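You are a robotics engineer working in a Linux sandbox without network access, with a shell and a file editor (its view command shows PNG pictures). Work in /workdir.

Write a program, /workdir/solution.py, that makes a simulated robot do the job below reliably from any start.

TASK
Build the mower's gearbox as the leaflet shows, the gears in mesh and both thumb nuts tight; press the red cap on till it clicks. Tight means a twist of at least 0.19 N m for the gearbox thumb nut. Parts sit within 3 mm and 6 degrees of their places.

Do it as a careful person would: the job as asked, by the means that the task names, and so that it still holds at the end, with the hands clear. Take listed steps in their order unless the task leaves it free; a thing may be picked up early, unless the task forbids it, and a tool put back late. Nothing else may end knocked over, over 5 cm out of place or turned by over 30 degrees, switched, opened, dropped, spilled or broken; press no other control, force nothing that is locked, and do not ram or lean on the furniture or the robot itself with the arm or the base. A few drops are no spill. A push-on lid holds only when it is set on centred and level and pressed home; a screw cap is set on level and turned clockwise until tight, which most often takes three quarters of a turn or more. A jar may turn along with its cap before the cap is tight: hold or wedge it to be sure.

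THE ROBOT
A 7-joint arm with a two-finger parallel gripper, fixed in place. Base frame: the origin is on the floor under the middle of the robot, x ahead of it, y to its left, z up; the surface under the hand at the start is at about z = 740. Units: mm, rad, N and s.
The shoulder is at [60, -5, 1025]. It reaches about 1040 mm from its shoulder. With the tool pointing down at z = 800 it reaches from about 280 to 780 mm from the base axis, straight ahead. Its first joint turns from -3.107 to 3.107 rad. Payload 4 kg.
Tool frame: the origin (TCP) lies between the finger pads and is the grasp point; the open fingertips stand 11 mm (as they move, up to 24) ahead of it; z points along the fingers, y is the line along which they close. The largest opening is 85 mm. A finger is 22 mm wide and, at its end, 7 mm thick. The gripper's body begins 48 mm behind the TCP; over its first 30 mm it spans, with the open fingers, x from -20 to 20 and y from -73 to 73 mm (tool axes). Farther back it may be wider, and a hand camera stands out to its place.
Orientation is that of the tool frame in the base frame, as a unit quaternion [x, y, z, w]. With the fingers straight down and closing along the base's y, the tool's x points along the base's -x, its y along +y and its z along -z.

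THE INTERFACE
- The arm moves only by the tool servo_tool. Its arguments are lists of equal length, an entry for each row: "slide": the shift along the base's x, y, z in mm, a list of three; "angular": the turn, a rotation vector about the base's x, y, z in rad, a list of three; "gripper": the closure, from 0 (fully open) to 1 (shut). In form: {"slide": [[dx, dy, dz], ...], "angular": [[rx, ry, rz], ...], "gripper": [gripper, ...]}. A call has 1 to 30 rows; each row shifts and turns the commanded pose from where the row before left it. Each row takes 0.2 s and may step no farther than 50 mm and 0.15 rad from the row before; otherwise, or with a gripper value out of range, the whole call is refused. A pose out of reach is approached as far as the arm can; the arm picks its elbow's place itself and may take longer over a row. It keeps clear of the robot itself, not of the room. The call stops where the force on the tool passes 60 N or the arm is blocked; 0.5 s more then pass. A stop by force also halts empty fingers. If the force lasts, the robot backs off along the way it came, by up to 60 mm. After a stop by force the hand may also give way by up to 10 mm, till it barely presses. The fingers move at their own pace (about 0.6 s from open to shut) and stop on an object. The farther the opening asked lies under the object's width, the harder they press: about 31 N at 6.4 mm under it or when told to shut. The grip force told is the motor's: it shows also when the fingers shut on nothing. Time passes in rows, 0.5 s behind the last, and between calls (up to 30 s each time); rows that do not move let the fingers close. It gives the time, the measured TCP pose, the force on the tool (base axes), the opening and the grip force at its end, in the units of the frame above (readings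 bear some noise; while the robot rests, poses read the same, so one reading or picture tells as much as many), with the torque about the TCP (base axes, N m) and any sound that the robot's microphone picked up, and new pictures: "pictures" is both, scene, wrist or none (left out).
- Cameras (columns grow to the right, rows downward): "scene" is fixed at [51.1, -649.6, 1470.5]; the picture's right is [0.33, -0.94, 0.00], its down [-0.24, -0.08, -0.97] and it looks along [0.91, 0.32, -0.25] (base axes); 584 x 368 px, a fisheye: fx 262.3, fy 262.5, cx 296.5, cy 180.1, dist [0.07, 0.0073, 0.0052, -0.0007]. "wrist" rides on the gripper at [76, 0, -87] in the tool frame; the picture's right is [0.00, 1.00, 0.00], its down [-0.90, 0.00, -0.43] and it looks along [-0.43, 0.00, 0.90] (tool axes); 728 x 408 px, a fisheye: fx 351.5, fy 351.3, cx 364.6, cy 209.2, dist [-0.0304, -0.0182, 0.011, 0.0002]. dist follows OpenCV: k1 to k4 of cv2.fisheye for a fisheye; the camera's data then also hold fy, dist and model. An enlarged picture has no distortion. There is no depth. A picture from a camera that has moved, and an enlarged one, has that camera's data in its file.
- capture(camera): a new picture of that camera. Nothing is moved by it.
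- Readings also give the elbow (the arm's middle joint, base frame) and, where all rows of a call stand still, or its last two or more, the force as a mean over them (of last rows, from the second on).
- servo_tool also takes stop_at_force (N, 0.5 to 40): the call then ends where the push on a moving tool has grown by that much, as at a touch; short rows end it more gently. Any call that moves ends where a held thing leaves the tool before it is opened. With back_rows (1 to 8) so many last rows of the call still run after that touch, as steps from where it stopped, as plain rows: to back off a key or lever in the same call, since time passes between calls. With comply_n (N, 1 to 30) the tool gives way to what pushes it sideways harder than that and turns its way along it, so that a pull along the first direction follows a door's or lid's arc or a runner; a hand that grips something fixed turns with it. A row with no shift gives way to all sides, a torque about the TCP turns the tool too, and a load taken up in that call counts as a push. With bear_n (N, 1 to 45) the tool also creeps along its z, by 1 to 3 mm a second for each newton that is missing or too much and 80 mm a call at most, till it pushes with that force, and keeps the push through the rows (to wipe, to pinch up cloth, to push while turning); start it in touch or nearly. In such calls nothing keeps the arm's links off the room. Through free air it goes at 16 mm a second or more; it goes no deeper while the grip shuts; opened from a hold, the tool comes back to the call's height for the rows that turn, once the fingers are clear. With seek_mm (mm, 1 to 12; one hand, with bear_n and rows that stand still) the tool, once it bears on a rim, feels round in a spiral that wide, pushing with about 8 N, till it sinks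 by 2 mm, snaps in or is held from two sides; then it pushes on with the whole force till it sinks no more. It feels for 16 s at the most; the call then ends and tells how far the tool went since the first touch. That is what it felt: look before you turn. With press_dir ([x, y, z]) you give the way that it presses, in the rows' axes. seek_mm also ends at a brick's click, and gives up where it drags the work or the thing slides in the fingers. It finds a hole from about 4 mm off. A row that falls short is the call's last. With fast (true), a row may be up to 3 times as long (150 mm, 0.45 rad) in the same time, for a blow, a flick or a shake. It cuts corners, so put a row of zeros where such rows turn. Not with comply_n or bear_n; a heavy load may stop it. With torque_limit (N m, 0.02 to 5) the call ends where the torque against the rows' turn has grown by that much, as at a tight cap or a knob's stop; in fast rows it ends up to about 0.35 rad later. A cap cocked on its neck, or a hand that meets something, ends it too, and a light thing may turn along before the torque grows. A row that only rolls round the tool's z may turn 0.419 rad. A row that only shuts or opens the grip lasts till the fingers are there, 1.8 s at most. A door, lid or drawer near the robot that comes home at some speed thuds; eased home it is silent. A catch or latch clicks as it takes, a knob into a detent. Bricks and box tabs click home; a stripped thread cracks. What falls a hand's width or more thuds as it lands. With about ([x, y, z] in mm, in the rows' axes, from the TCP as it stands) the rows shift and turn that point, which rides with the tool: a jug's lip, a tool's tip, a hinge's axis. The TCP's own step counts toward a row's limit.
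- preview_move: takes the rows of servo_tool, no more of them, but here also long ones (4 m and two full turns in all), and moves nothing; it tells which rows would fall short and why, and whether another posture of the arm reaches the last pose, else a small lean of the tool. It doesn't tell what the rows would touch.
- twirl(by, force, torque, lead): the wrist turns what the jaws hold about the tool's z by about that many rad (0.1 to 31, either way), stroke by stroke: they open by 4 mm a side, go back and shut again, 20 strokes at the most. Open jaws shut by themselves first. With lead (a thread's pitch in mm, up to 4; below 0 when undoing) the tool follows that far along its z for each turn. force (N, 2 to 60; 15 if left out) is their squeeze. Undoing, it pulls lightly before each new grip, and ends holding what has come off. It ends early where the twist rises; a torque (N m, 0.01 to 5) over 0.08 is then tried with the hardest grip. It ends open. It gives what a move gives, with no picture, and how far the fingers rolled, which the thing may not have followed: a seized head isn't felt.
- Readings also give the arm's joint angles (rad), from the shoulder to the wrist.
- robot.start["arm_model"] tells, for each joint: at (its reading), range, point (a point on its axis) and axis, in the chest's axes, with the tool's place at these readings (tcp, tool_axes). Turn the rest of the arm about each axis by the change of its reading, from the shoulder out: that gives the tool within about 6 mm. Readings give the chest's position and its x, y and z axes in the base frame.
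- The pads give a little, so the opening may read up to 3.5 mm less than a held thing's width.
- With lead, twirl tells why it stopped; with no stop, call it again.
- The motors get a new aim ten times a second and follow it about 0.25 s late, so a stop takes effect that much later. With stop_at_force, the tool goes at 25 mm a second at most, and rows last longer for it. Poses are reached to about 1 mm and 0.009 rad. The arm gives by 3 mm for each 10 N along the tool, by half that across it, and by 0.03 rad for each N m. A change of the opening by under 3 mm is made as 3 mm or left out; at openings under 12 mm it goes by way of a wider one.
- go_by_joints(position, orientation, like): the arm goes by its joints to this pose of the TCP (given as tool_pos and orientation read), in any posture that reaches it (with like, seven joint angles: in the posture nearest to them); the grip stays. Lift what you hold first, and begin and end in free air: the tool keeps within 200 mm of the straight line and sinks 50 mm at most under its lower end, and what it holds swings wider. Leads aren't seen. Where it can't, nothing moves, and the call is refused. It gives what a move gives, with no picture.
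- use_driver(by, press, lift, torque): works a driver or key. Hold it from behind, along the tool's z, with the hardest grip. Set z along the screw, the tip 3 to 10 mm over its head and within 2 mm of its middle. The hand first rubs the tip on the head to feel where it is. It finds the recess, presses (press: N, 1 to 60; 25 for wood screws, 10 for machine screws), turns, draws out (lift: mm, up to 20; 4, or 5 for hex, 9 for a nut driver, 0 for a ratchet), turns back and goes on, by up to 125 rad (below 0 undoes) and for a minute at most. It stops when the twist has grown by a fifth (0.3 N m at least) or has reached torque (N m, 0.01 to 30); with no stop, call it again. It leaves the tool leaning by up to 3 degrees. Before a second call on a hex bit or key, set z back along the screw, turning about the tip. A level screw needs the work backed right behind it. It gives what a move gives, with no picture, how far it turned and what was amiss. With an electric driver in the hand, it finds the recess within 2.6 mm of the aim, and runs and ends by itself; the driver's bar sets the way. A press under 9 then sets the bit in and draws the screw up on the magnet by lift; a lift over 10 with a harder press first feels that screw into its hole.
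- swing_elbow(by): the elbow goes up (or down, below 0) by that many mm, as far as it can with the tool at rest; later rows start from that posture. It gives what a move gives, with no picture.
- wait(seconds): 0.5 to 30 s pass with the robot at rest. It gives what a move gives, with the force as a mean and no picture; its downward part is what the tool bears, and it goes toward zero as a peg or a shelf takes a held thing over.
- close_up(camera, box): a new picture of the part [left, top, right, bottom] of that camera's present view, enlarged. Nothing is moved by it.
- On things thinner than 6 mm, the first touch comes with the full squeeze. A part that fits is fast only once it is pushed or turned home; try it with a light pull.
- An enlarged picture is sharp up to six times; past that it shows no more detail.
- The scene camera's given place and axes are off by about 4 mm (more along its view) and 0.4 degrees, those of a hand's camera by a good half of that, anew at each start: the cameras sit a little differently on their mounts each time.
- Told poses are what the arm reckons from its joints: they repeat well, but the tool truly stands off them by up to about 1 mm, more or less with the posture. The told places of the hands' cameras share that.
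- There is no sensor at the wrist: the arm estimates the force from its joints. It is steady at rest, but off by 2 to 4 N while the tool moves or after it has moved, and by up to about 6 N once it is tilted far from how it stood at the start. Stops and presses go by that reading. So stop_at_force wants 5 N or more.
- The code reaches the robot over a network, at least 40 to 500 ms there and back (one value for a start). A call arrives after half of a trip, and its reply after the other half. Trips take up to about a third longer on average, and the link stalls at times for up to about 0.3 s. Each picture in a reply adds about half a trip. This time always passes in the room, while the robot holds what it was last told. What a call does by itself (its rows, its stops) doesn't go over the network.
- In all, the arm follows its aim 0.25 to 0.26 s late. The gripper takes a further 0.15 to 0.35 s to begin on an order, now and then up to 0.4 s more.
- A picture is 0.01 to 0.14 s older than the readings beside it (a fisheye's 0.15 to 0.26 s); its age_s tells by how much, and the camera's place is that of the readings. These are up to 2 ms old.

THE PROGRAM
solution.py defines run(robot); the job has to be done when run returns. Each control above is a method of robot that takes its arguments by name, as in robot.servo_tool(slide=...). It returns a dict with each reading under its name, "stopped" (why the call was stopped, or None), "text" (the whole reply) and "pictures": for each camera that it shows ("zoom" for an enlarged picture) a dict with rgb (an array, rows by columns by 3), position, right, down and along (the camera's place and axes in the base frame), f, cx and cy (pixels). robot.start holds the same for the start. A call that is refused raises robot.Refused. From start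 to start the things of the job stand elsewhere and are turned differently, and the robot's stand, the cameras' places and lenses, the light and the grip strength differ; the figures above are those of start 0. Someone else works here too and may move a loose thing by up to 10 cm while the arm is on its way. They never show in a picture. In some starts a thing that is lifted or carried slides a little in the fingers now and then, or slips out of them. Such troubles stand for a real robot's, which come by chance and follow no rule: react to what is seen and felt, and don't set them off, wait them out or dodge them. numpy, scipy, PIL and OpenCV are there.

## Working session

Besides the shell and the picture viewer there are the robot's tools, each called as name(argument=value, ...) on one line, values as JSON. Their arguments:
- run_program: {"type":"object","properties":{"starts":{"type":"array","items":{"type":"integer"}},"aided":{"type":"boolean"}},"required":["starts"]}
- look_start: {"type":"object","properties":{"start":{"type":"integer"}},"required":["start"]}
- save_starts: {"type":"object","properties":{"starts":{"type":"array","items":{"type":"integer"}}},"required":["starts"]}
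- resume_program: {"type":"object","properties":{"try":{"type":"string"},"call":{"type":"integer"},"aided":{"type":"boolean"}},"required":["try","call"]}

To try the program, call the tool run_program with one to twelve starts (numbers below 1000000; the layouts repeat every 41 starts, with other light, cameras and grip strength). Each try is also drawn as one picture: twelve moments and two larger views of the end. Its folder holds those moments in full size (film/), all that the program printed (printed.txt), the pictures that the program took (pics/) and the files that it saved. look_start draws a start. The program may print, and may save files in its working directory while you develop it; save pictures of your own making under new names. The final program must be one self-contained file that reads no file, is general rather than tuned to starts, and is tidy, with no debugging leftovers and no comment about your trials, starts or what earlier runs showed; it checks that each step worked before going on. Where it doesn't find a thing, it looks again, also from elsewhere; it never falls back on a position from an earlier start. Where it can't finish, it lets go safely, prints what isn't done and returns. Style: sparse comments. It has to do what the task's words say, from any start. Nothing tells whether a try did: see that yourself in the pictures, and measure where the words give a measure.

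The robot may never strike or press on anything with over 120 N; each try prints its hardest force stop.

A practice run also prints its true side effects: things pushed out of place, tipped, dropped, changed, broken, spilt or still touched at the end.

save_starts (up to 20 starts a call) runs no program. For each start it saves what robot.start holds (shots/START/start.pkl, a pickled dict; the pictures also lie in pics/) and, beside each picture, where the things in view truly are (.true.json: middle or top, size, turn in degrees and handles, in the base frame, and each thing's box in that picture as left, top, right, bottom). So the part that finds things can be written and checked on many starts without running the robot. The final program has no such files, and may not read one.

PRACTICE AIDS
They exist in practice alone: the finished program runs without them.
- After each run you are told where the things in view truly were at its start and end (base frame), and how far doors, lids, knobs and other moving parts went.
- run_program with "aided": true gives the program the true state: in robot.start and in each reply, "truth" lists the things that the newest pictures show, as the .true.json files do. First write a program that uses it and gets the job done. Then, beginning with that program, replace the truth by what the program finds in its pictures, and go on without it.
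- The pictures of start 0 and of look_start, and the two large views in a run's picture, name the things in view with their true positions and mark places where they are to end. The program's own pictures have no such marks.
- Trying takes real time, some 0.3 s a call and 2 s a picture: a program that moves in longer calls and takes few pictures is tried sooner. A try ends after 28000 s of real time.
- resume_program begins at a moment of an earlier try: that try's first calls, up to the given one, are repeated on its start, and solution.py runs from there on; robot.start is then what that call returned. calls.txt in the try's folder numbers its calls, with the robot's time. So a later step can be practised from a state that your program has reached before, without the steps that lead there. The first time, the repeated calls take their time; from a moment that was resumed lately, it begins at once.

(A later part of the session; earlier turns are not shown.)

```bash
cd /workdir && sed -n 470,496p solution.py; sed -n 1148,1560p solution.py
```

```text
        self.examined_as, self.misses = set(), []

    @property
    def centre(self):
        return self.pose(self.model.centre)

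    @property
    def tilt(self):
        return np.arccos(np.clip(self.pose.axis[2], -1, 1))

    @property
    def freedom(self):
        """How freely its pose may be fitted: a part that lies may rest on something."""
        return FLAT if abs(self.pose.axis[2]) > 0.99 else LYING

    @property
    def blocks(self):
        return [self.pose(block) for block in self.model.blocks]

    def hides(self, points, eye):
        way, gap = unit(eye - points), self.centre - points
        near = np.linalg.norm(np.cross(gap, way), axis=1) < self.model.size / 2
        if near.any():
            near[near] = self.model.hides(self.pose.inv(points[near]), self.pose.inv(eye))
        return near


# ---------------------------------------------------------------- what is on the bench

BENCH = (-550, 750, -274, 420)
STOCK = {"bushing": 2, "dowel pin": 2, "plain shaft": 2, "output shaft": 1, "input shaft": 1, "short spacer": 2,
         "long spacer": 2, "double gear": 2, "bronze gear": 1, "thumb nut": 2, "pulley": 1, "red cap": 1}
USUAL = {kind: (0,) for kind in STOCK if kind != "plain shaft"} | {"thumb nut": (79,), "input shaft": (0, 103)}
FALLEN = {"bushing": (73, 180), "dowel pin": (90,), "plain shaft": (0, 90), "output shaft": (90,), "input shaft": (60,),
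          "short spacer": (90,), "long spacer": (90,), "double gear": (180,), "bronze gear": (180,),
          "thumb nut": (0, 180), "pulley": (90, 180), "red cap": (90, 180)}
REVERSIBLE = ("dowel pin", "plain shaft", "short spacer", "long spacer")
SURE, LIKELY, POSSIBLE, FAINT = 0.42, 0.3, 0.21, 0.16


class World:
    def __init__(self, arm):
        self.arm = arm
        self.pilot = Pilot(arm, self.obstacles)
        self.housing = None
        self.fixed, self.loose = [], []
        self.views, self.lost_at, self.unsure = [], [], []

    @property
    def things(self):
        return self.fixed + self.loose

    def others(self, thing):
        return [other for other in self.things if other is not thing]

    def obstacles(self, without=None):
        blocks = [block for thing in self.others(without) for block in thing.blocks]
        if self.housing:
            left, right, front, back = BENCH
            blocks += [self.housing.pose(prism(rectangle(right + 5, right + 900, front - 600, back), BENCH_Z, 1800)),
                       self.housing.pose(prism(rectangle(left, right, back, back + 100), BENCH_Z, 1000))]
        return blocks

    def find_housing(self):
        arm, model = self.arm, MODELS["housing"]
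        for azimuth, radius in [(a, r) for r in (560, 400, 720) for a in (0, 0.75, -0.75, 0.37, -0.37, 1.3, -1.3)]:
            target = arm.shoulder * (1, 1, 0) + polar(radius, azimuth, RIM_Z)
            view = self.pilot.view_from(target, 430, 260, lowest=SAFE_Z)
            poses = [pose for d in patch(140, 140) for pose in spun(model, *(target + d)[:2], 0, np.arange(24) * PI / 24)]
            value, pose = search([view], model, poses, patch(70, 10), 10)
            for _ in range(2 if value > 0.15 else 0):
                centre = pose(model.centre)
                view = self.pilot.view_from(vec(*centre[:2], RIM_Z), 430, 190, lowest=SAFE_Z)
                poses = spun(model, *centre[:2], 0, pose.yaw + grid((0, PI), (-0.05, 0, 0.05)).sum(1))
                value, pose = search([view], model, poses, grid(span(130, 4), span(16, 4), (0,)) @ pose.R.T, 4, tries=6)
                if value > 0.45:
                    self.housing = Thing("housing", pose)
                    self.fixed.append(self.housing)
                    return
        raise Failed("the housing was not found")

    def survey(self, requests):
        """The views that the arm can take, out of those asked for."""
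        views = []
        for request in requests:
            with suppress(Failed):
                views.append(self.pilot.view_from(*request))
        return views

    def overview(self):
        places = grid((-410, -155, 100, 355, 610), (-140, 150), (BENCH_Z,))
        places = np.vstack([places[::2], places[::-2]])
        return self.survey((self.housing.pose(place), 500, 215, None, 0.0, SAFE_Z) for place in places)

    def calibrate(self, views):
        """Learns how the camera sits on its mount, from views of the housing from all sides."""
        housing, camera = self.housing, self.arm.camera
        views = list(views)
        for u, distance, yaw, slant in ((20, 200, PI, 0.2), (100, 330, 0.7 * PI, 0.25), (100, 240, PI / 2, 0.3),
                                        (100, 330, 0.3 * PI, -0.2), (180, 200, 0, 0.2)):
            yaws = housing.pose.yaw + yaw + vec(0, 0.3, -0.3, 0.7, -0.7)
            views += self.survey([(housing.pose((u, 0, 800)), distance, 0.5 * distance, yaws, slant, 880)])

        def place(x):
            camera.mount(x[3:])
            return Pose.flat(x[0], x[1], 0, x[2])

        start = np.r_[housing.pose.p[:2], housing.pose.yaw, camera.error]
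        x, support = fit(views, visible_edges(housing.model), place, start, [10, 10, 0.05, 3, 3, 3, 0.01, 0.01, 0.01],
                         (30, 20, 12, 8, 5, 3, 2, 2))
        housing.pose = place(x)
        if support < 0.4:
            raise Failed("the camera could not be calibrated")
        return views

    def of_kind(self, *kinds):
        return [thing for thing in self.things if thing.kind in kinds]

    def unfitted(self, kind):
        return STOCK.get(kind, 1) - sum(thing.kind == kind for thing in self.fixed)

    def is_surplus(self, thing):
        """Whether all the parts of its kind are accounted for by likelier ones."""
        def merit(part):
            return part.trust + (part in self.fixed) + 0.2 * (part.tilt < 0.1)

        return sum(other is not thing and merit(other) > merit(thing) for other in self.of_kind(thing.kind)) >= STOCK[thing.kind]

    @property
    def furniture(self):
        return self.of_kind("housing", "cover", "rack", "leaflet")

    def on_bench(self, points, margin=0):
        u, v, _ = self.housing.pose.inv(points).T
        return np.minimum.reduce([u - BENCH[0], BENCH[1] - u, v - BENCH[2], BENCH[3] - v]) > margin

    def balance(self, views):
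        """Learns the colours of the grey housing and the blue bench."""
        def hue(points):
            seen = [view.pixels(view.project(points[view.shows(points, [self.housing])]), 2) for view in views]
            return np.median(np.hstack([np.array(view.hues())[:2, pixels] for view, pixels in zip(views, seen)]), 1)

        self.arm.camera.cast += hue(self.housing.pose(grid(np.arange(-10, 210, 5), span(35, 5), (FLOOR_Z,))))
        self.arm.camera.bench = hue(self.housing.pose(grid(np.arange(*BENCH[:2], 20), np.arange(*BENCH[2:], 20), (BENCH_Z,))))[0]

    def find_leaflet(self, views):
        model = MODELS["leaflet"]
        poses = [self.housing.pose @ Pose.flat(u, 200, BENCH_Z, yaw) for u in (-60, 90, 240) for yaw in span(0.45, 0.05)]
        shifts = grid(span(80, 8), span(110, 8), (0,)) @ self.housing.pose.R.T
        value, pose = search(views, model, poses, shifts, 8, [self.housing], tries=5)
        if value < LIKELY / 2:
            raise Failed("the leaflet was not found")
        self.fixed = [self.housing, Thing("leaflet", pose)]

    @staticmethod
    def colouring(kind, views, points):
        """How much each point has the colour of the cover or the rack, in the view where it has most."""
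        colour = COLOURS.index(MODELS[kind].stripes[0][0])
        return np.max([np.zeros(len(points))] + [view.likeness[view.pixels(view.project(points), 2), colour] * view.shows(points)
                                                 for view in views], 0)

    def find_board(self, kind, views):
        """Looks for the cover or the rack on the bench, where its colour is densest."""
        model = MODELS[kind]
        shape = [len(np.arange(*limits, 10)) for limits in (BENCH[:2], BENCH[2:])]
        points = self.housing.pose(grid(np.arange(*BENCH[:2], 10), np.arange(*BENCH[2:], 10), (BENCH_Z + 12,)))
        density = cv2.GaussianBlur(self.colouring(kind, views, points).reshape(shape), (0, 0), 4.5).ravel()
        for _ in range(3):
            place = points[density.argmax()]
            density[np.linalg.norm(points - place, axis=1) < 110] = 0
            poses = spun(model, *place[:2], BENCH_Z, np.arange(72) * PI / 36)
            near = sorted(views, key=lambda view: np.linalg.norm(view.project(place) - view.rows / 2))[:2]
            value, pose = search(near, model, poses, patch(60, 6), 6, self.of_kind("housing", "leaflet"), tries=6)
            if value > LIKELY:
                self.loose.append(Thing(kind, pose, value))
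                return

    def find_leaning_cover(self):
        """Looks for the cover in every attitude in which it may have come down on the housing."""
        model = MODELS["cover"]
        views = self.survey((self.housing.pose((u, -50, 800)), 450, 240, None, 0.0, SAFE_Z) for u in (-50, 100, 250))
        points = self.housing.pose(grid(np.arange(-200, 400, 8), np.arange(BENCH[2], 140, 8), (800,)))
        green = points[self.colouring("cover", views, points) > 180]
        if len(green) < 100:
            return
        green = green[np.linalg.norm(green - np.median(green, 0), axis=1) < 185]
        centre = green.mean(0)
        yaw = heading(np.linalg.svd(green - centre, full_matrices=False)[2][0])
        ground = HeightMap([block for thing in self.fixed for block in thing.blocks], centre - 300, centre + 300, 2.0, BENCH_Z)
        tops, underside, rough = ground.grown(4), grid(np.arange(-60, 261, 10), span(70, 10), (0,)), []
        underside = underside[model.relief.at(underside) > 0]
        for end, twist, pitch, roll in grid((0, PI), span(0.16, 0.08), span(0.5, 0.1), span(1.2, 0.15)):
            R = turn(UP * (yaw + end + twist)) @ turn(EY * pitch) @ turn(EX * roll)
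            pose, shifts = Pose(centre - R @ model.centre, R), patch(40, 8)
            shifts[:, 2] = (ground.at(pose(underside) + shifts[:, None], tops) - pose(underside)[:, 2]).max(1)
            values, _ = match(views, model, pose, shifts, 10)
            rough.append((values.max(), pose.moved(shifts[values.argmax()])))
        poses = [refine(views, model, pose, 2 * FREE, 15) for _, pose in sorted(rough, key=lambda guess: -guess[0])[:20]]
        value, pose = search(views, model, poses, patch(4, 2), 2, spread=FREE)
        if value > max([SURE] + [cover.trust for cover in self.of_kind("cover")]):
            self.loose = [thing for thing in self.loose if thing.kind != "cover"] + [Thing("cover", pose, value)]

    def find_racked_shafts(self, views):
        model = MODELS["plain shaft"]
        for rack in self.of_kind("rack") * (len(self.of_kind("plain shaft")) < STOCK["plain shaft"]):
            for at in RACK:
                pose = refine(views, model, Pose(rack.pose((*at, RACK_TOP - RACK_DEPTH))), FLAT / 5, 2, self.furniture)
                shaft = Thing("plain shaft", pose, score(views, model, pose, self.furniture)[0])
                if shaft.trust > FAINT and not self.collides(shaft):
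                    self.loose.append(shaft)

    def ground(self, centre, half):
        """The heights of what a part may rest on."""
        blocks = [block for thing in self.fixed + self.of_kind("cover", "rack") if thing.kind != "leaflet" for block in thing.blocks]
        return HeightMap(blocks, centre - half, centre + half, 1.0, BENCH_Z)

    def footing(self, ground, centre, half, step):
        """Places round the centre, grouped by the height of what a part would stand on there."""
        points = patch(half, step) + centre * (1, 1, 0)
        heights, beside = np.round(ground.at(points)), np.round(ground.at(points, ground.grown(2)))
        around = np.round(ground.at(points, cv2.erode(ground.z, disc(3))))
        allowed = (beside == heights) & ((around == heights) | (heights < FLOOR_Z)) & (heights < RIM_Z + 6)
        for leaflet in self.of_kind("leaflet"):
            allowed &= leaflet.model.relief.at(leaflet.pose.inv(points)) < 40
        allowed &= self.on_bench(points, -6)
        return [(z, points[allowed & (heights == z)]) for z in np.unique(heights[allowed])]

    @staticmethod
    def perches(ground, centre, half, step, radius):
        """Places round the centre, grouped by the height of the tallest thing that a wheel would come to lie on."""
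        points = patch(half, step) + centre * (1, 1, 0)
        heights = np.round(ground.at(points, ground.grown(0.8 * radius)))
        return [(z, points[heights == z]) for z in np.unique(heights[heights > FLOOR_Z])]

    def rough_guesses(self, views, rests, place):
        """Likely poses for each kind and tilt; place(model, lift) gives where to search, how widely, and a weight."""
        rough = []
        for kind, tilts in rests.items():
            model = MODELS[kind]
            step = 2.0 if model.radius < 8 else 3.0
            for tilt in np.radians(tilts):
                centre, half, weight = place(model, model.resting(0, 0, 0, tilt)(model.centre)[2])
                probes = patch(half + model.radius, (half + model.radius) / 2) + vec(*centre[:2], BENCH_Z + 1)
                others = [t for t in self.furniture if any(t.hides(probes, view.eye).any() for view in views)]
                turns = 1 if tilt % PI == 0 else int(np.clip(model.size / 2, 16, 40))
                ground = self.ground(centre, half + model.size / 2 + 4)
                levels = self.footing(ground, centre, half, step)
                if "gear" in kind and not tilt:
                    levels += self.perches(ground, centre, half, step, model.radius)
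                for z, points in levels:
                    for yaw in np.arange(turns) * 2 * PI / turns:
                        pose = model.resting(0, 0, z, tilt, yaw)
                        free = points[ground.clears(pose(model.kernel), points)] if ground.z.max() > z else points
                        if len(free):
                            values, _ = match(views, model, pose, free, step, others)
                            rough.append(Thing(kind, pose.moved(free[values.argmax()]), values.max() * weight))
        return rough

    def polish(self, views, rough, most=3):
        """The best of the rough guesses, fitted to the views."""
        rough = sorted(rough, key=lambda thing: -thing.trust)
        found = []
        for guess in rough:
            if guess.trust < 0.6 * rough[0].trust or len(found) >= 8:
                break
            if sum(thing.kind == guess.kind for thing in found) < most and not self.collides(guess):
                yaws = span(0.09, 0.03) if guess.freedom is LYING else [0]
                poses = [guess.pose.turned(UP * yaw, guess.centre) for yaw in yaws]
                trust, pose = search(views, guess.model, poses, patch(5, 1), 1.6, self.furniture, FLAT, 1)
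                found.append(Thing(guess.kind, pose, trust))
        return sorted(found, key=lambda thing: -thing.trust)

    def strays(self, view, without=None):
        """Masks of the spots in a picture that no known thing accounts for."""
        scale = view.f / (view.eye[2] - BENCH_Z)
        uv = grid(np.arange(0, view.cols, 8), np.arange(0, view.rows, 8))
        over = self.on_bench(view.on_plane(uv, BENCH_Z)).reshape(view.cols // 8, -1).T.astype(np.uint8)
        over = cv2.erode(cv2.resize(over, (view.cols, view.rows)), disc(4 * scale)) > 0
        known = view.silhouette([block for thing in self.others(without) for block in thing.blocks], 4 * scale)
        mask = cv2.morphologyEx((view.foreground & over).astype(np.uint8), cv2.MORPH_CLOSE, disc(2 * scale))
        mask = cv2.morphologyEx(mask * ~known, cv2.MORPH_OPEN, disc(2.2 * scale))
        count, labels = cv2.connectedComponents(mask)
        return [labels == k for k in range(1, count)]

    def identify(self, spot, view, views):
        """The part that a spot in the view most likely shows."""
        middle, radius = cv2.minEnclosingCircle(np.argwhere(spot)[:, ::-1].astype(np.float32))
        ground = view.on_plane(middle, BENCH_Z + 10)
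        radius /= view.scale(ground)
        others = [v for v in views if v is not view and v.shows(ground[None], self.furniture)[0]]
        views = [view] + sorted(others, key=lambda v: -v.scale(ground))[:2]

        def place(model, lift):
            return view.on_plane(middle, BENCH_Z + lift), min(abs(radius - model.size / 2) + 8, 50), min(model.size / radius / 2, 1) ** 0.6

        found = []
        for rests, weight in ((USUAL, 1.0), (FALLEN, 0.9)):
            rests = {kind: tilts for kind, tilts in rests.items() if self.unfitted(kind)}
            for thing in self.polish(views, self.rough_guesses(views, rests, place)):
                share = view.silhouette(thing.blocks, 3 * view.scale(ground))[spot].mean()
                thing.trust *= weight * (0.25 + 0.75 * share) * (share > 0.15)
                thing.trust *= 0.75 if self.is_surplus(thing) else 1
                found.append(thing)
            if any(thing.trust > SURE for thing in found):
                break
        return max(found, key=lambda thing: thing.trust, default=None)

    def collides(self, thing):
        """The known parts that the thing would overlap."""
        core = thing.pose(np.linspace(0.2, 1.8, 7)[:, None] * UP * thing.model.centre)

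        def holds(other):
            x, y, z = other.pose.inv(core).T
            return any(0 < h < other.model.height and r < other.model.width_at(h, h) / 2 + 2 for r, h in zip(np.hypot(x, y), z))

        return [other for other in self.of_kind(*STOCK) if other is not thing and holds(other)]

    def forget(self, thing):
        self.loose.remove(thing)
        self.lost_at.append(thing.centre)

    def recheck(self, thing, views):
        """Fits a loose thing anew where the views show it well, and forgets it if it is not there."""
        others = self.others(thing)
        views = [view for view in views if view.inside(view.project(thing.centre), 0.05 * view.rows)
                 and score([view], thing.model, thing.pose, others)[1] > 0.5]
        if views:
            views = sorted(views, key=lambda view: -view.scale(thing.centre))[:3]
            least = np.clip(0.7 * thing.trust, POSSIBLE, LIKELY) if thing.examined_as else LIKELY
            far = np.linalg.norm(views[0].eye - thing.centre) > 350
            thing.trust, thing.pose = search(views, thing.model, [thing.pose], patch(6, 2), 2, others, thing.freedom)
            if thing.trust < (FAINT if far else least):
                self.forget(thing)
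            elif thing.trust < least:
                thing.inspected = False

    def review(self, views):
        """Brings what is known of the loose things up to date with the views."""
        for thing in list(self.loose):
            self.recheck(thing, views)
        for kind in ("cover", "rack"):
            if not self.of_kind(kind):
                self.find_board(kind, views)
        self.find_racked_shafts(views)
        spots = [(view, spot) for view in views for spot in self.strays(view)]
        for view, spot in sorted(spots, key=lambda s: -s[1].sum() / s[0].f ** 2 * (s[0].eye[2] - BENCH_Z) ** 2):
            if view.silhouette([block for thing in self.things for block in thing.blocks], 4)[spot].mean() < 0.7:
                thing = self.identify(spot, view, views)
                if thing and thing.trust > FAINT:
                    self.loose.append(thing)

    def take_stock(self):
        self.arm.follow([(pose, FAST) for pose in self.pilot.rise(self.arm.pose, SAFE_Z)])
        self.housing, self.fixed, self.loose = None, [], []
        self.find_housing()
        self.views = self.overview()
        self.balance(self.views)
        self.find_leaflet(self.views)
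        self.views = self.calibrate(self.views)
        self.find_leaflet(self.views)
        self.review(self.views[:10])
        for kind in STOCK:
            self.gather(kind, self.unfitted(kind))
        self.views, self.lost_at = [], []

    def close_views(self, thing, *sides):
        radius = max(0.6 * thing.model.size, 45) + 25
        yaws = self.arm.azimuth(thing.centre) + SIDES
        views = self.survey((thing.centre, 2.5 * radius, radius, yaws + side, 0.4, 0.0, thing) for side in sides)
        if not views:
            self.loose.remove(thing)
        return views

    def inspect(self, thing):
        """Looks closely at where a thing is thought to be."""
        views = self.close_views(thing, 0.0)
        self.review(views)
        for other in self.loose:
            other.inspected |= np.linalg.norm(other.centre - thing.centre) < 40
        return views

    def can_rest(self, guess, instead_of):
        """Whether a part in that pose would be borne on all sides of its middle."""
        model, centre = guess.model, guess.centre
        skin = guess.pose(np.vstack([polar(share * model.width_at(z, z), np.arange(12) * PI / 6, z)
                                     for z in np.linspace(0.5, model.height - 0.5, 24) for share in (0.5, 0.3)]))
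        ground = HeightMap(self.obstacles(instead_of), centre - model.size, centre + model.size, 1.0, BENCH_Z)
        touching = (skin - centre)[ground.at(skin, ground.grown(3)) > skin[:, 2] - 4, :2].astype(np.float32)
        return len(touching) > 0 and cv2.pointPolygonTest(cv2.convexHull(touching), (0, 0), True) > -0.15 * model.size - 2

    def distinctness(self, thing, views):
        """Low for a slender part that fits the views as well when slid along its axis, as it does on a long edge."""
        if thing.model.height < 5 * thing.model.radius:
            return 1.0
        here, *slid = [score(views, thing.model, thing.pose.moved(share * thing.model.height * thing.pose.axis), self.furniture)[0]
                       for share in (0, 0.5, -0.5)]
        return 1 - 0.6 * ramp(max(slid) / (here + 1e-3), 0.62, 0.85)

    def examine(self, thing, kind):
        """Looks at a thing from two sides and tries a kind of part on it in every attitude, as it may lean on something."""
        views = self.close_views(thing, 1.1, -1.1)
        if not views:
            return
        model, centre, least = MODELS[kind], thing.centre, np.clip(0.5 * thing.trust, POSSIBLE, LIKELY)
        others = [other for other in self.others(thing) if other in self.fixed or other.tilt < 0.1 or other.examined_as]
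        ground, coarse = self.ground(centre, 100), max(2.0, model.size / 14)
        levels = np.unique(np.round(ground.at(patch(model.size / 2, 3) + centre)))
        levels = sorted(levels, key=lambda z: abs(centre[2] - model.size / 4 - z))[:3]
        tilts = np.linspace(0, PI, 17)[:9 if kind in REVERSIBLE else None]
        poses = [model.resting(*centre[:2], z, tilt, yaw) for z in levels for tilt in tilts
                 for yaw in np.linspace(0, 2 * PI, 1 + int(30 * np.sin(tilt)), endpoint=False)]
        shifts = patch(16 + abs(model.size - thing.model.size) / 2, coarse)
        trust, pose = search(views, model, poses, shifts, coarse, others, FREE, 10, ground)
        leaning = Thing(kind, pose, trust - 0.04)
        tilt = min(np.radians(USUAL.get(kind, ()) + FALLEN[kind]), key=lambda tilt: abs(tilt - leaning.tilt))
        rests = [model.resting(*leaning.centre[:2], z, tilt, heading(pose.axis)) for z in levels]
        trust, pose = search(views, model, rests, patch(5, 1), 1.5, others, ground=ground)
        guesses = [Thing(kind, pose, trust)] + [leaning] * (leaning.freedom is LYING)
        if "gear" in kind and thing.kind == kind:
            trust, pose = search(views, model, [refine(views, model, thing.pose, FREE, 2, others)], patch(3, 1), 1.5, others, FREE)
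            guesses += [Thing(kind, pose, trust)] * bool(0 < pose.axis[2] < 0.998)
        rival = max((guess for guess in guesses if self.can_rest(guess, thing)), key=lambda guess: guess.trust,
                    default=Thing(kind, pose, 0.0))
        thing.trust, thing.pose = search(views, thing.model, [thing.pose], patch(4, 1), 1.5, others, thing.freedom)
        covered = np.zeros(2)
        for view in views:
            masks = [view.silhouette(guess.blocks, 3 * view.scale(centre)) for guess in (thing, rival)]
            spots = np.any([np.zeros_like(masks[0])] + self.strays(view, thing), 0)
            covered += [(mask & spots).sum() + 200 * view.scale(centre) ** 2 for mask in masks]
        if (rival.trust - 0.06) * covered[1] ** 0.7 > thing.trust * covered[0] ** 0.7 and rival.trust > 0.7 * thing.trust:
            thing.kind, thing.model, thing.pose, thing.trust = kind, model, rival.pose, rival.trust
        sunk = thing.freedom is LYING and not ground.clears(thing.pose(thing.model.kernel), UP[None])[0]
        thing.trust *= 0.4 if sunk else self.distinctness(thing, views)
        thing.inspected = True
        thing.examined_as.add(kind)
        if thing.trust < least:
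            self.forget(thing)
        elif thing.trust > SURE:
            self.loose = [other for other in self.loose if other.kind not in STOCK or other.trust > thing.trust
                          or thing not in self.collides(other)]
```

```bash
cd /workdir && sed -n 1560,2145p solution.py | head -c 29900
```

```text
                          or thing not in self.collides(other)]

    def circuit(self):
        """Closer views into the housing and of its ledge from all round."""
        housing = self.housing.pose
        places = [(u, v, PI / 2 if v >= 0 else -PI / 2, 0.5 * (v != 0)) for v in (-65, 0, 65) for u in (-30, 100, 230)]
        return self.survey((housing((u, v, 765)), 280, 110, housing.yaw + yaw + vec(0, 0.5, -0.5, 1, -1, PI), slant)
                           for u, v, yaw, slant in places)

    def hunt(self, kind, views, tilts):
        """The likeliest places of a part on or beside other things and along the bench's edge, where no spot shows."""
        tiles = patch(1100, 36) + vec(*self.housing.centre[:2], BENCH_Z)
        tiles = tiles[self.on_bench(tiles, -25)]
        clutter = HeightMap([block for thing in self.things if thing.kind != "leaflet" for block in thing.blocks],
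                            tiles.min(0), tiles.max(0), 4.0, BENCH_Z)
        edge = self.housing.pose.inv(tiles)[:, 1] < BENCH[2] + 35
        rough = []
        for tile in tiles[edge | (clutter.at(tiles, clutter.grown(22)) > BENCH_Z)]:
            for view in views:
                if view.inside(view.project(tile)):
                    rough += self.rough_guesses([view], {kind: tilts}, lambda model, lift: (tile, 18, 1))
        found = []
        for guess in sorted(rough, key=lambda thing: -thing.trust)[:60]:
            if not self.collides(guess) and all(np.linalg.norm(guess.centre - other.centre) > 10 for other in found):
                near = [view for view in views if score([view], guess.model, guess.pose, self.things)[1] > 0.5]
                values = [search([view], guess.model, [guess.pose], patch(3, 1), 1.5, self.things)[0] for view in near]
                guess.trust = np.mean(sorted(values + [0, FAINT])[-2:]) * self.distinctness(guess, near) ** 0.5
                found.append(guess)
        return [thing for thing in sorted(found, key=lambda thing: -thing.trust)[:3] if thing.trust > POSSIBLE]

    def doubtful(self):
        """The parts that are faint or do not stand, for as long as they are known."""
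        for thing in sorted(self.loose, key=lambda thing: -thing.model.size):
            if thing in self.loose and thing.kind in STOCK and (thing.trust < SURE or thing.tilt > 0.1):
                yield thing

    def searches(self, kind):
        """Searches ever more widely, pausing after each attempt."""
        yield
        nearby = []
        while self.lost_at:
            views = self.survey([(vec(*self.lost_at.pop()[:2], BENCH_Z), 400, 170)])
            self.review(views)
            nearby += views
            yield
        for take_views in (None, self.overview, self.circuit, self.overview):
            views = take_views() if take_views else self.views + nearby
            if take_views:
                self.review(views)
                yield
            if kind == "cover":
                self.find_leaning_cover()
                yield
                continue
            for thing in self.doubtful():
                if not thing.inspected:
                    self.inspect(thing)
                    yield
            for thing in self.doubtful():
                if kind not in thing.examined_as:
                    self.examine(thing, kind)
                    yield
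            for tilts in (USUAL.get(kind, ()), FALLEN[kind]):
                for thing in self.hunt(kind, views, tilts):
                    self.loose.append(thing)
                    self.examine(thing, kind)
                    if thing in self.loose and thing.trust < SURE:
                        self.loose.remove(thing)
                        self.unsure.append(thing)
                    yield

    def reconsider(self, kind):
        """Takes the best of the unsure finds for the missing part; tells whether there was one."""
        finds = sorted((thing for thing in self.unsure if thing.kind == kind and thing.trust > LIKELY), key=lambda thing: -thing.trust)
        self.loose += finds[:1]
        self.unsure = []
        return bool(finds)

    def gather(self, kind, count):
        """The loose parts of a kind, once so many are known or the search is exhausted."""
        for _ in self.searches(kind):
            for thing in self.doubtful():
                if thing.kind == kind and not thing.inspected:
                    self.inspect(thing)
            for thing in self.doubtful():
                if thing.kind == kind and kind not in thing.examined_as:
                    self.examine(thing, kind)
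            if sum(thing.kind == kind and thing.trust > LIKELY for thing in self.loose) >= count:
                break
        return [thing for thing in self.loose if thing.kind == kind]

    def free_places(self, radius, near):
        """A few bare places on the bench, within easy reach and away from its edge, the nearest first."""
        low = self.arm.shoulder - 900
        room = HeightMap(self.obstacles(), low, low + 1800, 4.0, BENCH_Z)
        space = 4 * cv2.distanceTransform((room.z <= BENCH_Z).astype(np.uint8), cv2.DIST_L2, 5)
        places = self.housing.pose(grid(np.arange(-400, 600, 20), np.arange(-240, 120, 20), (BENCH_Z,)))
        reach = np.linalg.norm((places - self.arm.shoulder)[:, :2], axis=1)
        cost = (np.linalg.norm(places - near, axis=1) + 3 * np.maximum(abs(reach - 520) - 70, 0)
                + 12 * np.maximum(radius + 70 - room.at(places, space), 0) + 150 * ~self.on_bench(places, 100))
        usable = self.on_bench(places, radius + 30) & (room.at(places, space) > radius + 15)
        chosen = []
        for place in places[usable][np.argsort(cost[usable])]:
            if len(chosen) < 4 and all(np.linalg.norm(place - other) > 70 for other in chosen):
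                chosen.append(place)
        return chosen

# ---------------------------------------------------------------- holding parts

# The stretches of each part's axis that the pads may take; the first one is for fitting it.
ZONES = {"bushing": [(14.2, 22), (1, 13)], "dowel pin": [(17, 28), (9, 19)], "plain shaft": [(54, 80), (28, 52)],
         "output shaft": [(28, 48.5), (2, 20)], "input shaft": [(50, 81), (2, 20)], "short spacer": [(1, 9)],
         "long spacer": [(6, 22)], "double gear": [(11, 24)], "bronze gear": [(11, 19)],
         "thumb nut": [(20, 32), (1, 18)], "pulley": [(1, 14)], "red cap": [(2, 12)], "cover": [(8, 24)] * 2}
HANDLE, HANDLE_WIDTHS = vec(90, 0, 0), (12.0, 70.0)
FLAT_PARTS = ("double gear", "bronze gear", "cover")
HOVER, RELEASE_GAP = 55.0, 3.5


class Lost(Failed):
    """A part is not where it was, or has left the fingers."""


class Hold:
    """A way to hold a part: its pose in the tool's axes, the point of it between the pads and its width there."""

    def __init__(self, pose, middle, width, cost=0.0):
        self.pose, self.middle, self.width, self.cost = pose, middle, width, cost

    @property
    def lean(self):
        return np.arccos(np.clip(-self.pose.axis[2], -1, 1))


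@lru_cache(maxsize=None)
def holds(kind, zone=0):
    z0, z1 = ZONES[kind][zone]
    middle, half = UP * (z0 + z1) / 2, (z1 - z0) / 2
    width = HANDLE_WIDTHS[zone] if kind == "cover" else MODELS[kind].width_at(z0 + 0.5, z1 - 0.5)
    depths = [half - 0.5] + [depth for depth in (8, 5, 3, 1.5, 0) if depth < half - 1.5]
    leans = np.radians([0] + [side * lean for lean in (5, 10, 15, 21, 28, 35, 42, *range(50, 150, 10)) for side in (1, -1)])
    tip, ways = fingertip(width), []
    for lean, x, depth in np.vstack([grid(leans, (0, 4, -4, 7, -7), depths), grid(leans, (8.9, -8.9), (2.2,))]):
        R = turn(EY * lean) @ DOWN
        pose = Pose(vec(x, 0, tip - depth) - R @ middle, R)
        px, _, pz = pose(UP * np.arange(z0 + 0.25, z1, 0.5)[:, None]).T
        contact = 0.5 * ramp(np.minimum(11 - abs(px), tip - pz), 0, 3).sum()
        if contact > 1.8:
            ways.append(Hold(pose, middle, width, 3 / (contact + 0.1) + 0.03 * abs(x) + 0.5 * zone))
    return ways


@lru_cache(maxsize=None)
def end_holds(kind):
    """Holds by the two end faces, for a part that lies along a wall."""
    model, ways = MODELS[kind], []
    if model.height > FULL_OPENING - 5:
        return ways
    face = min(8, *(model.rz[model.rz[:, 1] == z, 0].max() for z in (0, model.height)))
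    for side, x, depth in grid((1, -1), (0, 5, -5, 8.5, -8.5, 9.5, -9.5), (0.85, 0.3)):
        R = np.array([side * EY, side * UP, EX])
        pose = Pose(vec(x, 0, fingertip(model.height) - depth * face) - R @ model.centre, R)
        ways.append(Hold(pose, model.centre, model.height, 1.6 + 0.06 * abs(x) - 0.6 * depth))
    return ways


def spins(pose, count=24, first=0.0):
    return [pose @ Pose.flat(0, 0, 0, first + 2 * PI * k / count) for k in range(count)]


class Site:
    """Rates the poses of the hand that go with a part's poses at one place."""

    def __init__(self, world, thing, poses, taking=False):
        self.arm, self.poses = world.arm, poses
        self.gaps, self.misses = ((8, 4, 2.5), thing.misses) if taking else ((RELEASE_GAP,), ())
        self.clearance = Clearance(world.obstacles(thing), poses[0].p)
        self.level = Pose(thing.pose.p) @ thing.pose.inv if thing.kind in FLAT_PARTS else Pose()
        self.itself = Clearance([self.level(block) for block in thing.blocks] * taking, self.level(thing.centre), thing.model.size / 2 + 15)
        self.turns = np.array([pose.R[2] for pose in poses])
        self.best = lru_cache(maxsize=None)(self.rate)

    def tilts(self, hold):
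        return np.arccos(np.clip(-self.turns @ hold.pose.R[2], -1, 1))

    def rate(self, hold):
        """(cost, pose of the part, opening) for the best of the poses."""
        best = (np.inf, None, None)
        for pose, tilt in zip(self.poses, self.tilts(hold)):
            tool = pose @ hold.pose.inv
            if tilt > 1.15 or tilt ** 2 > best[0]:
                continue
            ease = min(self.arm.ease(tool), self.arm.ease(tool.moved(UP * HOVER)))
            nearly_shut = tool(hand_points(round(hold.width + 5)))
            if ease < 0.08 or not self.itself(self.level(nearly_shut)):
                continue
            cost = tilt ** 2 + 0.25 * (1 - ease) ** 2 + 0.3 * self.clearance.blocks_sight(tool(LENS), pose(hold.middle))
            cost += sum(np.linalg.norm(rotvec_of(tool.R @ R.T)) < 0.6 for R in self.misses)
            for gap in self.gaps:
                opening = min(hold.width + 2 * gap, FULL_OPENING)
                margin = self.clearance(np.vstack([nearly_shut, tool(hand_points(round(opening)))]))
                if margin and cost + 0.9 / margin + 0.5 / gap < best[0]:
                    best = (cost + 0.9 / margin + 0.5 / gap, pose, opening)
        return best


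class Plan:
    def __init__(self, cost, hold, start, opening, end):
        self.cost, self.hold, self.start, self.opening, self.end = cost, hold, start, opening, end


def plan_carry(ways, source, target):
    """The best way to take a part at one site and leave it at the other, or None."""
    best = Plan(np.inf, None, None, None, None)
    bounds = [hold.cost + source.tilts(hold).min() ** 2 + target.tilts(hold).min() ** 2 for hold in ways]
    for k in np.argsort(bounds):
        if bounds[k] + 0.35 > best.cost:
            break
        taking, start, opening = source.best(ways[k])
        if bounds[k] + taking < np.inf:
            leaving, end, _ = target.best(ways[k])
            if ways[k].cost + taking + leaving < best.cost:
                best = Plan(ways[k].cost + taking + leaving, ways[k], start, opening, end)
    return best if best.hold else None


def cheapest(plans):
    """The cheapest plan; earlier ones win when it is close."""
    return min(((plan.cost + 0.05 * k, k, plan) for k, plan in enumerate(plans) if plan), default=(None,))[-1]



class Gripper:
    """Takes parts, keeps track of them between the fingers, and lets them go."""

    def __init__(self, world):
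        self.world, self.arm, self.pilot = world, world.arm, world.pilot
        self.held = self.grip = self.zone = self.width = self.slide = self.origin = None
        self.middles = []

    @property
    def middle(self):
        """Where the camera sees the middle between the fingers, in the tool's axes."""
        return EY * np.median(self.middles or [0.0])

    @property
    def carried(self):
        return self.arm.pose @ self.grip

    @property
    def foot(self):
        """The point on the held part's bottom that lies under the fingers, in its own axes."""
        return self.zone * (1, 1, 0)

    @property
    def height(self):
        return self.carried(self.foot)[2]

    def check_held(self):
        """Notices a part that has left the fingers, or has slid till they hold a thinner stretch of it."""
        opening, model = self.arm.opening, self.held.model
        if opening > self.width - 2.5:
            return
        above = np.arange(self.zone[2], model.height) if self.held.kind in STOCK else ()
        thinner = [z for z in above if abs(model.width_at(z, z) - opening) < 2.5]
        if opening < 4 or not thinner:
            self.world.lost_at += [self.origin.p, self.carried.p]
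            kind, self.held = self.held.kind, None
            raise Lost(f"the {kind} slipped out of the fingers")
        slide = thinner[0] + 8 - self.zone[2]
        self.grip, self.zone, self.width = self.grip @ Pose(-UP * slide), self.zone + UP * slide, opening

    def move(self, pose, step=SLOW, **options):
        """Brings the held part to a pose."""
        self.arm.go(pose @ self.grip.inv, step, **options)
        self.check_held()

    def carry(self, pose):
        try:
            self.pilot.travel(pose @ self.grip.inv, load=self.grip(np.vstack(self.held.model.blocks)))
        finally:
            self.check_held()

    def locate(self, thing, views):
        others = self.world.others(thing)
        if score(views, thing.model, thing.pose, others)[1] < 0.3:
            return
        value, pose = search(views, thing.model, [thing.pose], patch(4, 1), 1.5, others, thing.freedom)
        if value < POSSIBLE:
            self.world.forget(thing)
            raise Lost(f"the {thing.kind} is no longer where it was")
        thing.pose = pose

    def take(self, thing, plan):
        arm, hold = self.arm, plan.hold
        axes = thing.pose.inv @ plan.start
        radius = min(0.5 * thing.model.size + 22, 100)

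        def grasp():
            return thing.pose @ axes @ hold.pose.moved(self.middle).inv

        thing.misses.append(grasp().R)
        thing.examined_as.clear()
        self.pilot.travel(grasp().moved(UP * HOVER), plan.opening)
        views = [arm.look(thing.centre, radius)]
        self.locate(thing, views)
        arm.go(grasp().moved(UP * (HOVER - 8)))
        arm.go(grasp(), 5.0, stop_at_force=8)
        if not arm.is_at(grasp(), 3.5):
            raise Lost(f"the fingers did not get down to the {thing.kind}")
        views.append(arm.look(thing.centre, radius))
        self.locate(thing, views[1:])
        freedom = np.maximum(thing.freedom, (0, 0, 0.5, 0, 0, 0))
        thing.pose = refine(views, thing.model, thing.pose, freedom, 1, self.world.others(thing))
        if np.linalg.norm(grasp().p - arm.pose.p) > 0.9:
            arm.go(grasp(), 2.0, stop_at_force=8)
        seen = arm.pose.inv @ thing.pose @ axes
        arm.set_opening(0)
        if not -4.5 < arm.opening - hold.width < 1.5:
            arm.set_opening(plan.opening)
            raise Lost(f"the fingers did not close on the {thing.kind} as they should")
        R = turn(EY * np.arctan2(np.cross(hold.pose.axis, seen.axis)[1], hold.pose.axis @ seen.axis)) @ hold.pose.R
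        self.grip, self.zone = Pose(seen(hold.middle) * (1, 0, 1) + self.middle - R @ hold.middle, R), hold.middle
        if thing.kind == "cover":
            self.grip, self.zone = self.grip @ axes.inv, axes(hold.middle)
        self.world.loose.remove(thing)
        self.held, self.width, self.slide, self.origin, thing.misses = thing, arm.opening, 0.0, self.carried, []
        self.move(self.carried.moved(UP * 25), 6.0)

    def sight(self, view):
        """Finds how the part sits between the fingers now; it may have slid down."""
        model, tool, grip = self.held.model, view.tool, self.grip
        pivot, others = grip(self.zone), self.world.fixed
        steps = grid(span(1, 0.5), span(0.5 if self.middles else 2.0, 0.5), np.arange(-1 - round(self.slide), 14, 0.5))
        shifts = steps[:, :2] @ tool.R[:, :2].T - steps[:, 2:] * UP
        values = match([view], model, tool @ grip, shifts, 1.0, others)[0]
        best = np.argmax(values - 0.04 * abs(steps[:, 0]) - 0.01 * abs(steps[:, 2]))

        def place(x):
            return tool @ grip.turned(x[3:], pivot).moved(x[:3])

        x, _ = fit([view], visible_edges(model, others), place, np.r_[shifts[best] @ tool.R, 0, 0, 0],
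                   (0.7, 0.5, 0.7, 0.004, 0.02, 0.004), (4, 3, 2, 2))
        self.grip, self.slide = tool.inv @ place(x), max(self.slide + steps[best, 2], 0)
        self.held.pose = place(x)
        self.middles.append(pivot[1] + x[1])

    def look_at_held(self):
        model = self.held.model
        self.sight(self.arm.look(self.carried(self.foot + UP * model.centre[2]), min(model.size / 2 + 15, 100)))

    def release(self):
        thing, self.held = self.held, None
        thing.pose = self.carried
        self.arm.set_opening(self.width + 2 + 2 * RELEASE_GAP)
        return thing

    def back_off(self):
        self.arm.follow([(pose, 8.0) for pose in self.pilot.rise(self.arm.pose, self.arm.pose.p[2] + 70)])


ON_ITS_SIDE = {"bushing": 73, "dowel pin": 90, "plain shaft": 90, "output shaft": 90, "input shaft": 103,
               "short spacer": 90, "long spacer": 90, "thumb nut": 79, "pulley": 90, "red cap": 90}
DRAG_OPENING = 60


class Porter:
    """Fetches parts, and puts them down on the bench to take them in a better hold or to get them out of the way."""

    def __init__(self, world, gripper):
        self.world, self.arm, self.gripper = world, world.arm, gripper

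    def source(self, thing):
        """Looks closely at a thing; gives the site to take it from, or None if it is not there."""
        world = self.world
        views = world.inspect(thing)
        if thing in world.loose and thing.kind in STOCK and not thing.examined_as and (thing.tilt > 0.1 or thing.misses):
            world.examine(thing, thing.kind)
        if thing not in world.loose:
            return None
        height = thing.pose.p[2] + thing.model.lowest(thing.tilt) - BENCH_Z if thing.kind in STOCK else 0
        thing.pose = thing.pose.moved(UP * -height * (abs(height) < 1.5))
        if thing.kind == "double gear":
            poses = spins(thing.pose, 12, phase(views, thing, thing.model.tooth_edges(1), 12)[0] + PI / 12)
        else:
            ends = [thing.pose] + [thing.pose @ Pose(UP * thing.model.centre[2] * 2, DOWN)] * (thing.kind in REVERSIBLE)
            poses = [pose for end in ends for pose in spins(end, 24, heading(end.R[2]) * (thing.freedom is LYING))]
        return Site(world, thing, poses, taking=True)

    def choose(self, kind):
        """A loose part of the kind, and the site to take it from."""
        for _ in range(6):
            stubborn = sum(thing.kind == kind and len(thing.misses) % 6 == 5 for thing in self.world.loose)
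            known = self.world.gather(kind, 1 + stubborn)
            if not known and not self.uncover() and not self.world.reconsider(kind):
                break
            if known:
                thing = min(known, key=lambda t: (len(t.misses) // 2, t.trust < SURE, t.tilt > 0.2,
                                                  np.linalg.norm(t.centre - self.arm.pose.p)))
                source = self.source(thing)
                if source:
                    return thing, source
        raise Failed(f"no {kind} was found")

    def resting_sites(self, thing):
        """Sites on the bench for a part: first where it stands or tips onto its bottom, then where it lies on its
        side, turned so that it can be stood up from there, and last where it stays upside down."""
        model, places = thing.model, self.world.free_places(thing.model.size / 2, thing.centre)

        def tilted(tilt):
            sideways = vec(1.3, 1.6, 1.9, -1.3, -1.6, -1.9)
            return [Site(self.world, thing, [pose for yaw in self.arm.azimuth(place) + sideways
                                             for pose in spins(model.resting(*place, tilt, yaw), 2)]) for place in places]

        upright = [Site(self.world, thing, spun(model, *place, np.arange(24) * PI / 12)) for place in places]
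        if thing.kind not in ON_ITS_SIDE:
            yield upright
            return
        tipping, lying = 0.6 * np.arctan2(model.rz[1, 0], model.centre[2]), np.radians(ON_ITS_SIDE[thing.kind])
        yield upright + (tilted(tipping) if tipping > 0.5 and thing.tilt > 1 else [])
        yield tilted(lying) + (tilted(lying + 0.45) if thing.tilt > 2.5 else [])
        if thing.tilt > 2.5:
            yield tilted(PI)

    def put_down(self, pose):
        gripper = self.gripper
        gripper.carry(pose.moved(UP * 30))
        gripper.look_at_held()
        gripper.move(pose.moved(UP * 8), 5.0, stop_at_force=8)
        gripper.move(pose.moved(UP * -6), 1.2, stop_at_force=6)
        thing = gripper.release()
        thing.pose = pose
        self.world.loose.append(thing)
        gripper.back_off()

    def put_aside(self, thing, source):
        """Moves a part to a free place on the bench, if it can be taken."""
        ways = [hold for zone in range(len(ZONES[thing.kind])) for hold in holds(thing.kind, zone)] + end_holds(thing.kind)
        for targets in self.resting_sites(thing):
            plan = cheapest(plan_carry(ways, source, target) for target in targets)
            if plan:
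                self.gripper.take(thing, plan)
                self.put_down(plan.end)
                return True
        return False

    def clear(self, thing):
        source = self.source(thing)
        if source and self.world.is_surplus(thing):
            self.world.forget(thing)
        return thing in self.world.loose and self.put_aside(thing, source)

    def make_room(self, point, spared):
        """Moves the nearest part away from a point; tells whether there is more room than was thought."""
        def distance(thing):
            return np.linalg.norm((thing.centre - point)[:2]) - thing.model.size / 2

        near = [thing for thing in self.world.loose if thing is not spared and thing.kind in STOCK and distance(thing) < 100]
        return (any(thing in self.world.loose and self.clear(thing) for thing in sorted(near, key=distance))
                or any(thing not in self.world.loose for thing in near))

    def shift_cover(self, point):
        """Puts the cover farther from a point that it lies close to."""
        for cover in self.world.loose:
            if cover.kind != "cover":
                continue
            outline = cover.pose(np.vstack([cover.model.all_edges(4)[0], grid(np.arange(-20, 230, 6), span(48, 6), (5,))]))
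            shifts = np.array(sorted(patch(150, 10), key=np.linalg.norm))
            gaps = np.linalg.norm((outline + shifts[:, None] - point)[..., :2], axis=2).min(1)
            room = HeightMap(self.world.obstacles(cover), cover.centre - 400, cover.centre + 400, 2.0, BENCH_Z)
            free = (room.at(outline + shifts[:, None], room.grown(8)) <= BENCH_Z).all(1)
            good = free & (gaps > 55) & self.world.on_bench(cover.centre + shifts, 50)
            if gaps[0] < 35 and good.any():
                goal = cover.pose.moved(shifts[good][0])
                self.fetch_cover(goal, 0.5)
                self.put_down(goal)
                return True
        return False

    def ways_out(self, thing, clearance):
        """The directions in which a part can slide or roll, with what it gains in room and reach."""
        core = thing.pose(thing.model.kernel)
        space = sum(np.minimum(cv2.distanceTransform(np.uint8(clearance.map.z < core[:, 2].min() + above), cv2.DIST_L2, 5), enough)
                    for above, enough in ((0, 30), (45, 60)))
        for way in polar(1.0, np.arange(24) * PI / 12):
            room = vec(*(clearance.map.at(core + way * length, space).min() for length in range(0, 50, 5)))
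            strain = [max(abs(np.linalg.norm((thing.centre + way * length - self.arm.shoulder)[:2]) - 520), 150) for length in (0, 40)]
            gain = room.mean() - room[0] + 0.3 * (strain[0] - strain[1])
            if room[:5].min() > room[0] - 1 and gain > 0 and self.world.on_bench(thing.centre + 60 * way, 20):
                yield way, gain

    def drags(self, thing, clearance):
        """Ways to draw a part along with one fingertip on its top, as (cost, pose of the hand, shift)."""
        points, ways = np.vstack(thing.blocks), list(self.ways_out(thing, clearance))
        top = points[points[:, 2] > points[:, 2].max() - 1].mean(0)
        for yaw, pitch, roll in grid(np.arange(24) * PI / 12, span(0.45, 0.15), span(0.45, 0.15)):
            R, tilt = facing(yaw, pitch) @ turn(EX * roll), np.hypot(pitch, roll)
            if tilt > 0.5 or min(self.arm.ease(Pose(top + UP * z, R)) for z in (20, 20 + HOVER)) < 0.1:
                continue
            hand = hand_points(DRAG_OPENING) @ R.T
            cost = 2 * tilt + sum(np.linalg.norm(rotvec_of(R @ tried.T)) < 0.4 for tried in thing.misses)
            for x, y, side in grid((0, 5, -5, 8, -8, 10, -10), (0, 2.5, -2.5), (1, -1)):
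                tool = Pose(top + UP * 3 * tilt - R @ (x, y + side * (DRAG_OPENING / 2 + 3.5), fingertip(DRAG_OPENING)), R)
                margin = min(clearance(hand + tool.p), 4)
                for way, gain in ways if margin else ():
                    along, across, ahead = way @ R
                    pad = min((11 + x * np.sign(along)) / (abs(along) + 1e-3), (3.5 + y * np.sign(across)) / (abs(across) + 1e-3))
                    rolling = abs(np.cross(way, thing.pose.axis)[2])
                    length = min(2 * pad / rolling, 35) if rolling > 0.1 else 25
                    yield (cost + 0.03 * abs(x) + 0.1 * abs(y) + 0.5 / margin - ahead - np.log(gain * length * (2 - rolling)),
                           tool, way * length)

    def dislodge(self, thing):
        """Draws a part away from what it stands or lies against."""
        arm, world = self.arm, self.world
        clearance = Clearance(world.obstacles(thing), thing.centre)
        for _, tool, shift in sorted(self.drags(thing, clearance), key=lambda drag: drag[0]):
            if all(clearance(tool.moved(share * shift)(hand_points(DRAG_OPENING))) for share in (0.25, 0.5, 0.75, 1)):
                thing.misses.append(tool.R)
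                world.pilot.travel(tool.moved(UP * 30), DRAG_OPENING)
                arm.go(tool.moved(UP * 2), 4.0, stop_at_force=8)
                arm.bear_down(6)
                arm.shift(shift, 2.5, stop_at_force=15)
                self.gripper.back_off()
                thing.pose = thing.pose.moved(0.4 * shift)
                world.examine(thing, thing.kind)
                if thing in world.loose and thing.trust < SURE:
                    world.forget(thing)
                return True
        return False

    def uncover(self):
        """Stands up a part that lies, since it may hide another."""
        for thing in sorted(self.world.loose, key=lambda thing: -thing.model.size):
            if thing in self.world.loose and thing.tilt > 0.2:
                self.world.lost_at.append(thing.centre)
                if self.clear(thing) or thing not in self.world.loose:
                    return True
        return False

    def fetch(self, kind, goal, most_lean):
        """Takes a part in a hold that suits the goal pose; gives the turn about its axis that it will have there."""
        if kind == "cover":
            return self.fetch_cover(goal, most_lean)
        ways = [hold for hold in holds(kind) if hold.lean <= most_lean + 0.01 and (most_lean or not hold.pose.p[0])]
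        for _ in range(8):
            thing, source = self.choose(kind)
            target = Site(self.world, thing, spins(goal))
            plan = plan_carry(ways, source, target)
            if plan:
                self.gripper.take(thing, plan)
                return plan.end.yaw - goal.yaw
            if all(target.best(hold)[1] is None for hold in ways):
                helped = self.make_room(goal.p, thing)
            else:
                helped = (self.put_aside(thing, source) or self.make_room(thing.centre, thing)
                          or self.shift_cover(thing.centre) or self.dislodge(thing))
            if not helped:
                thing.misses.append(np.eye(3))
                thing.examined_as.clear()
        raise Failed(f"there is no way to take the {kind}")

    def fetch_cover(self, goal, most_lean):
        """Takes the cover by its handle's faces or, where the wrist cannot turn so far, by the handle's ends."""
        handles = [(Pose.flat(*HANDLE, PI * (side + 0.5 * (1 - zone))), [hold for hold in holds("cover", zone) if hold.lean < most_lean])
                   for zone in (0, 1) for side in (0, 1)]
        for _ in range(3):
            cover, _ = self.choose("cover")
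            plan = cheapest(plan_carry(ways, Site(self.world, cover, [cover.pose @ handle], taking=True),
                                       Site(self.world, cover, [goal @ handle])) for handle, ways in handles)
            if plan:
                self.gripper.take(cover, plan)
                return 0.0
            self.make_room(cover.pose(HANDLE), cover)
        raise Failed("there is no way to take the cover")

    def put_back(self):
        """Puts down what the hand holds, as it holds it."""
        gripper = self.gripper
        thing, h
```

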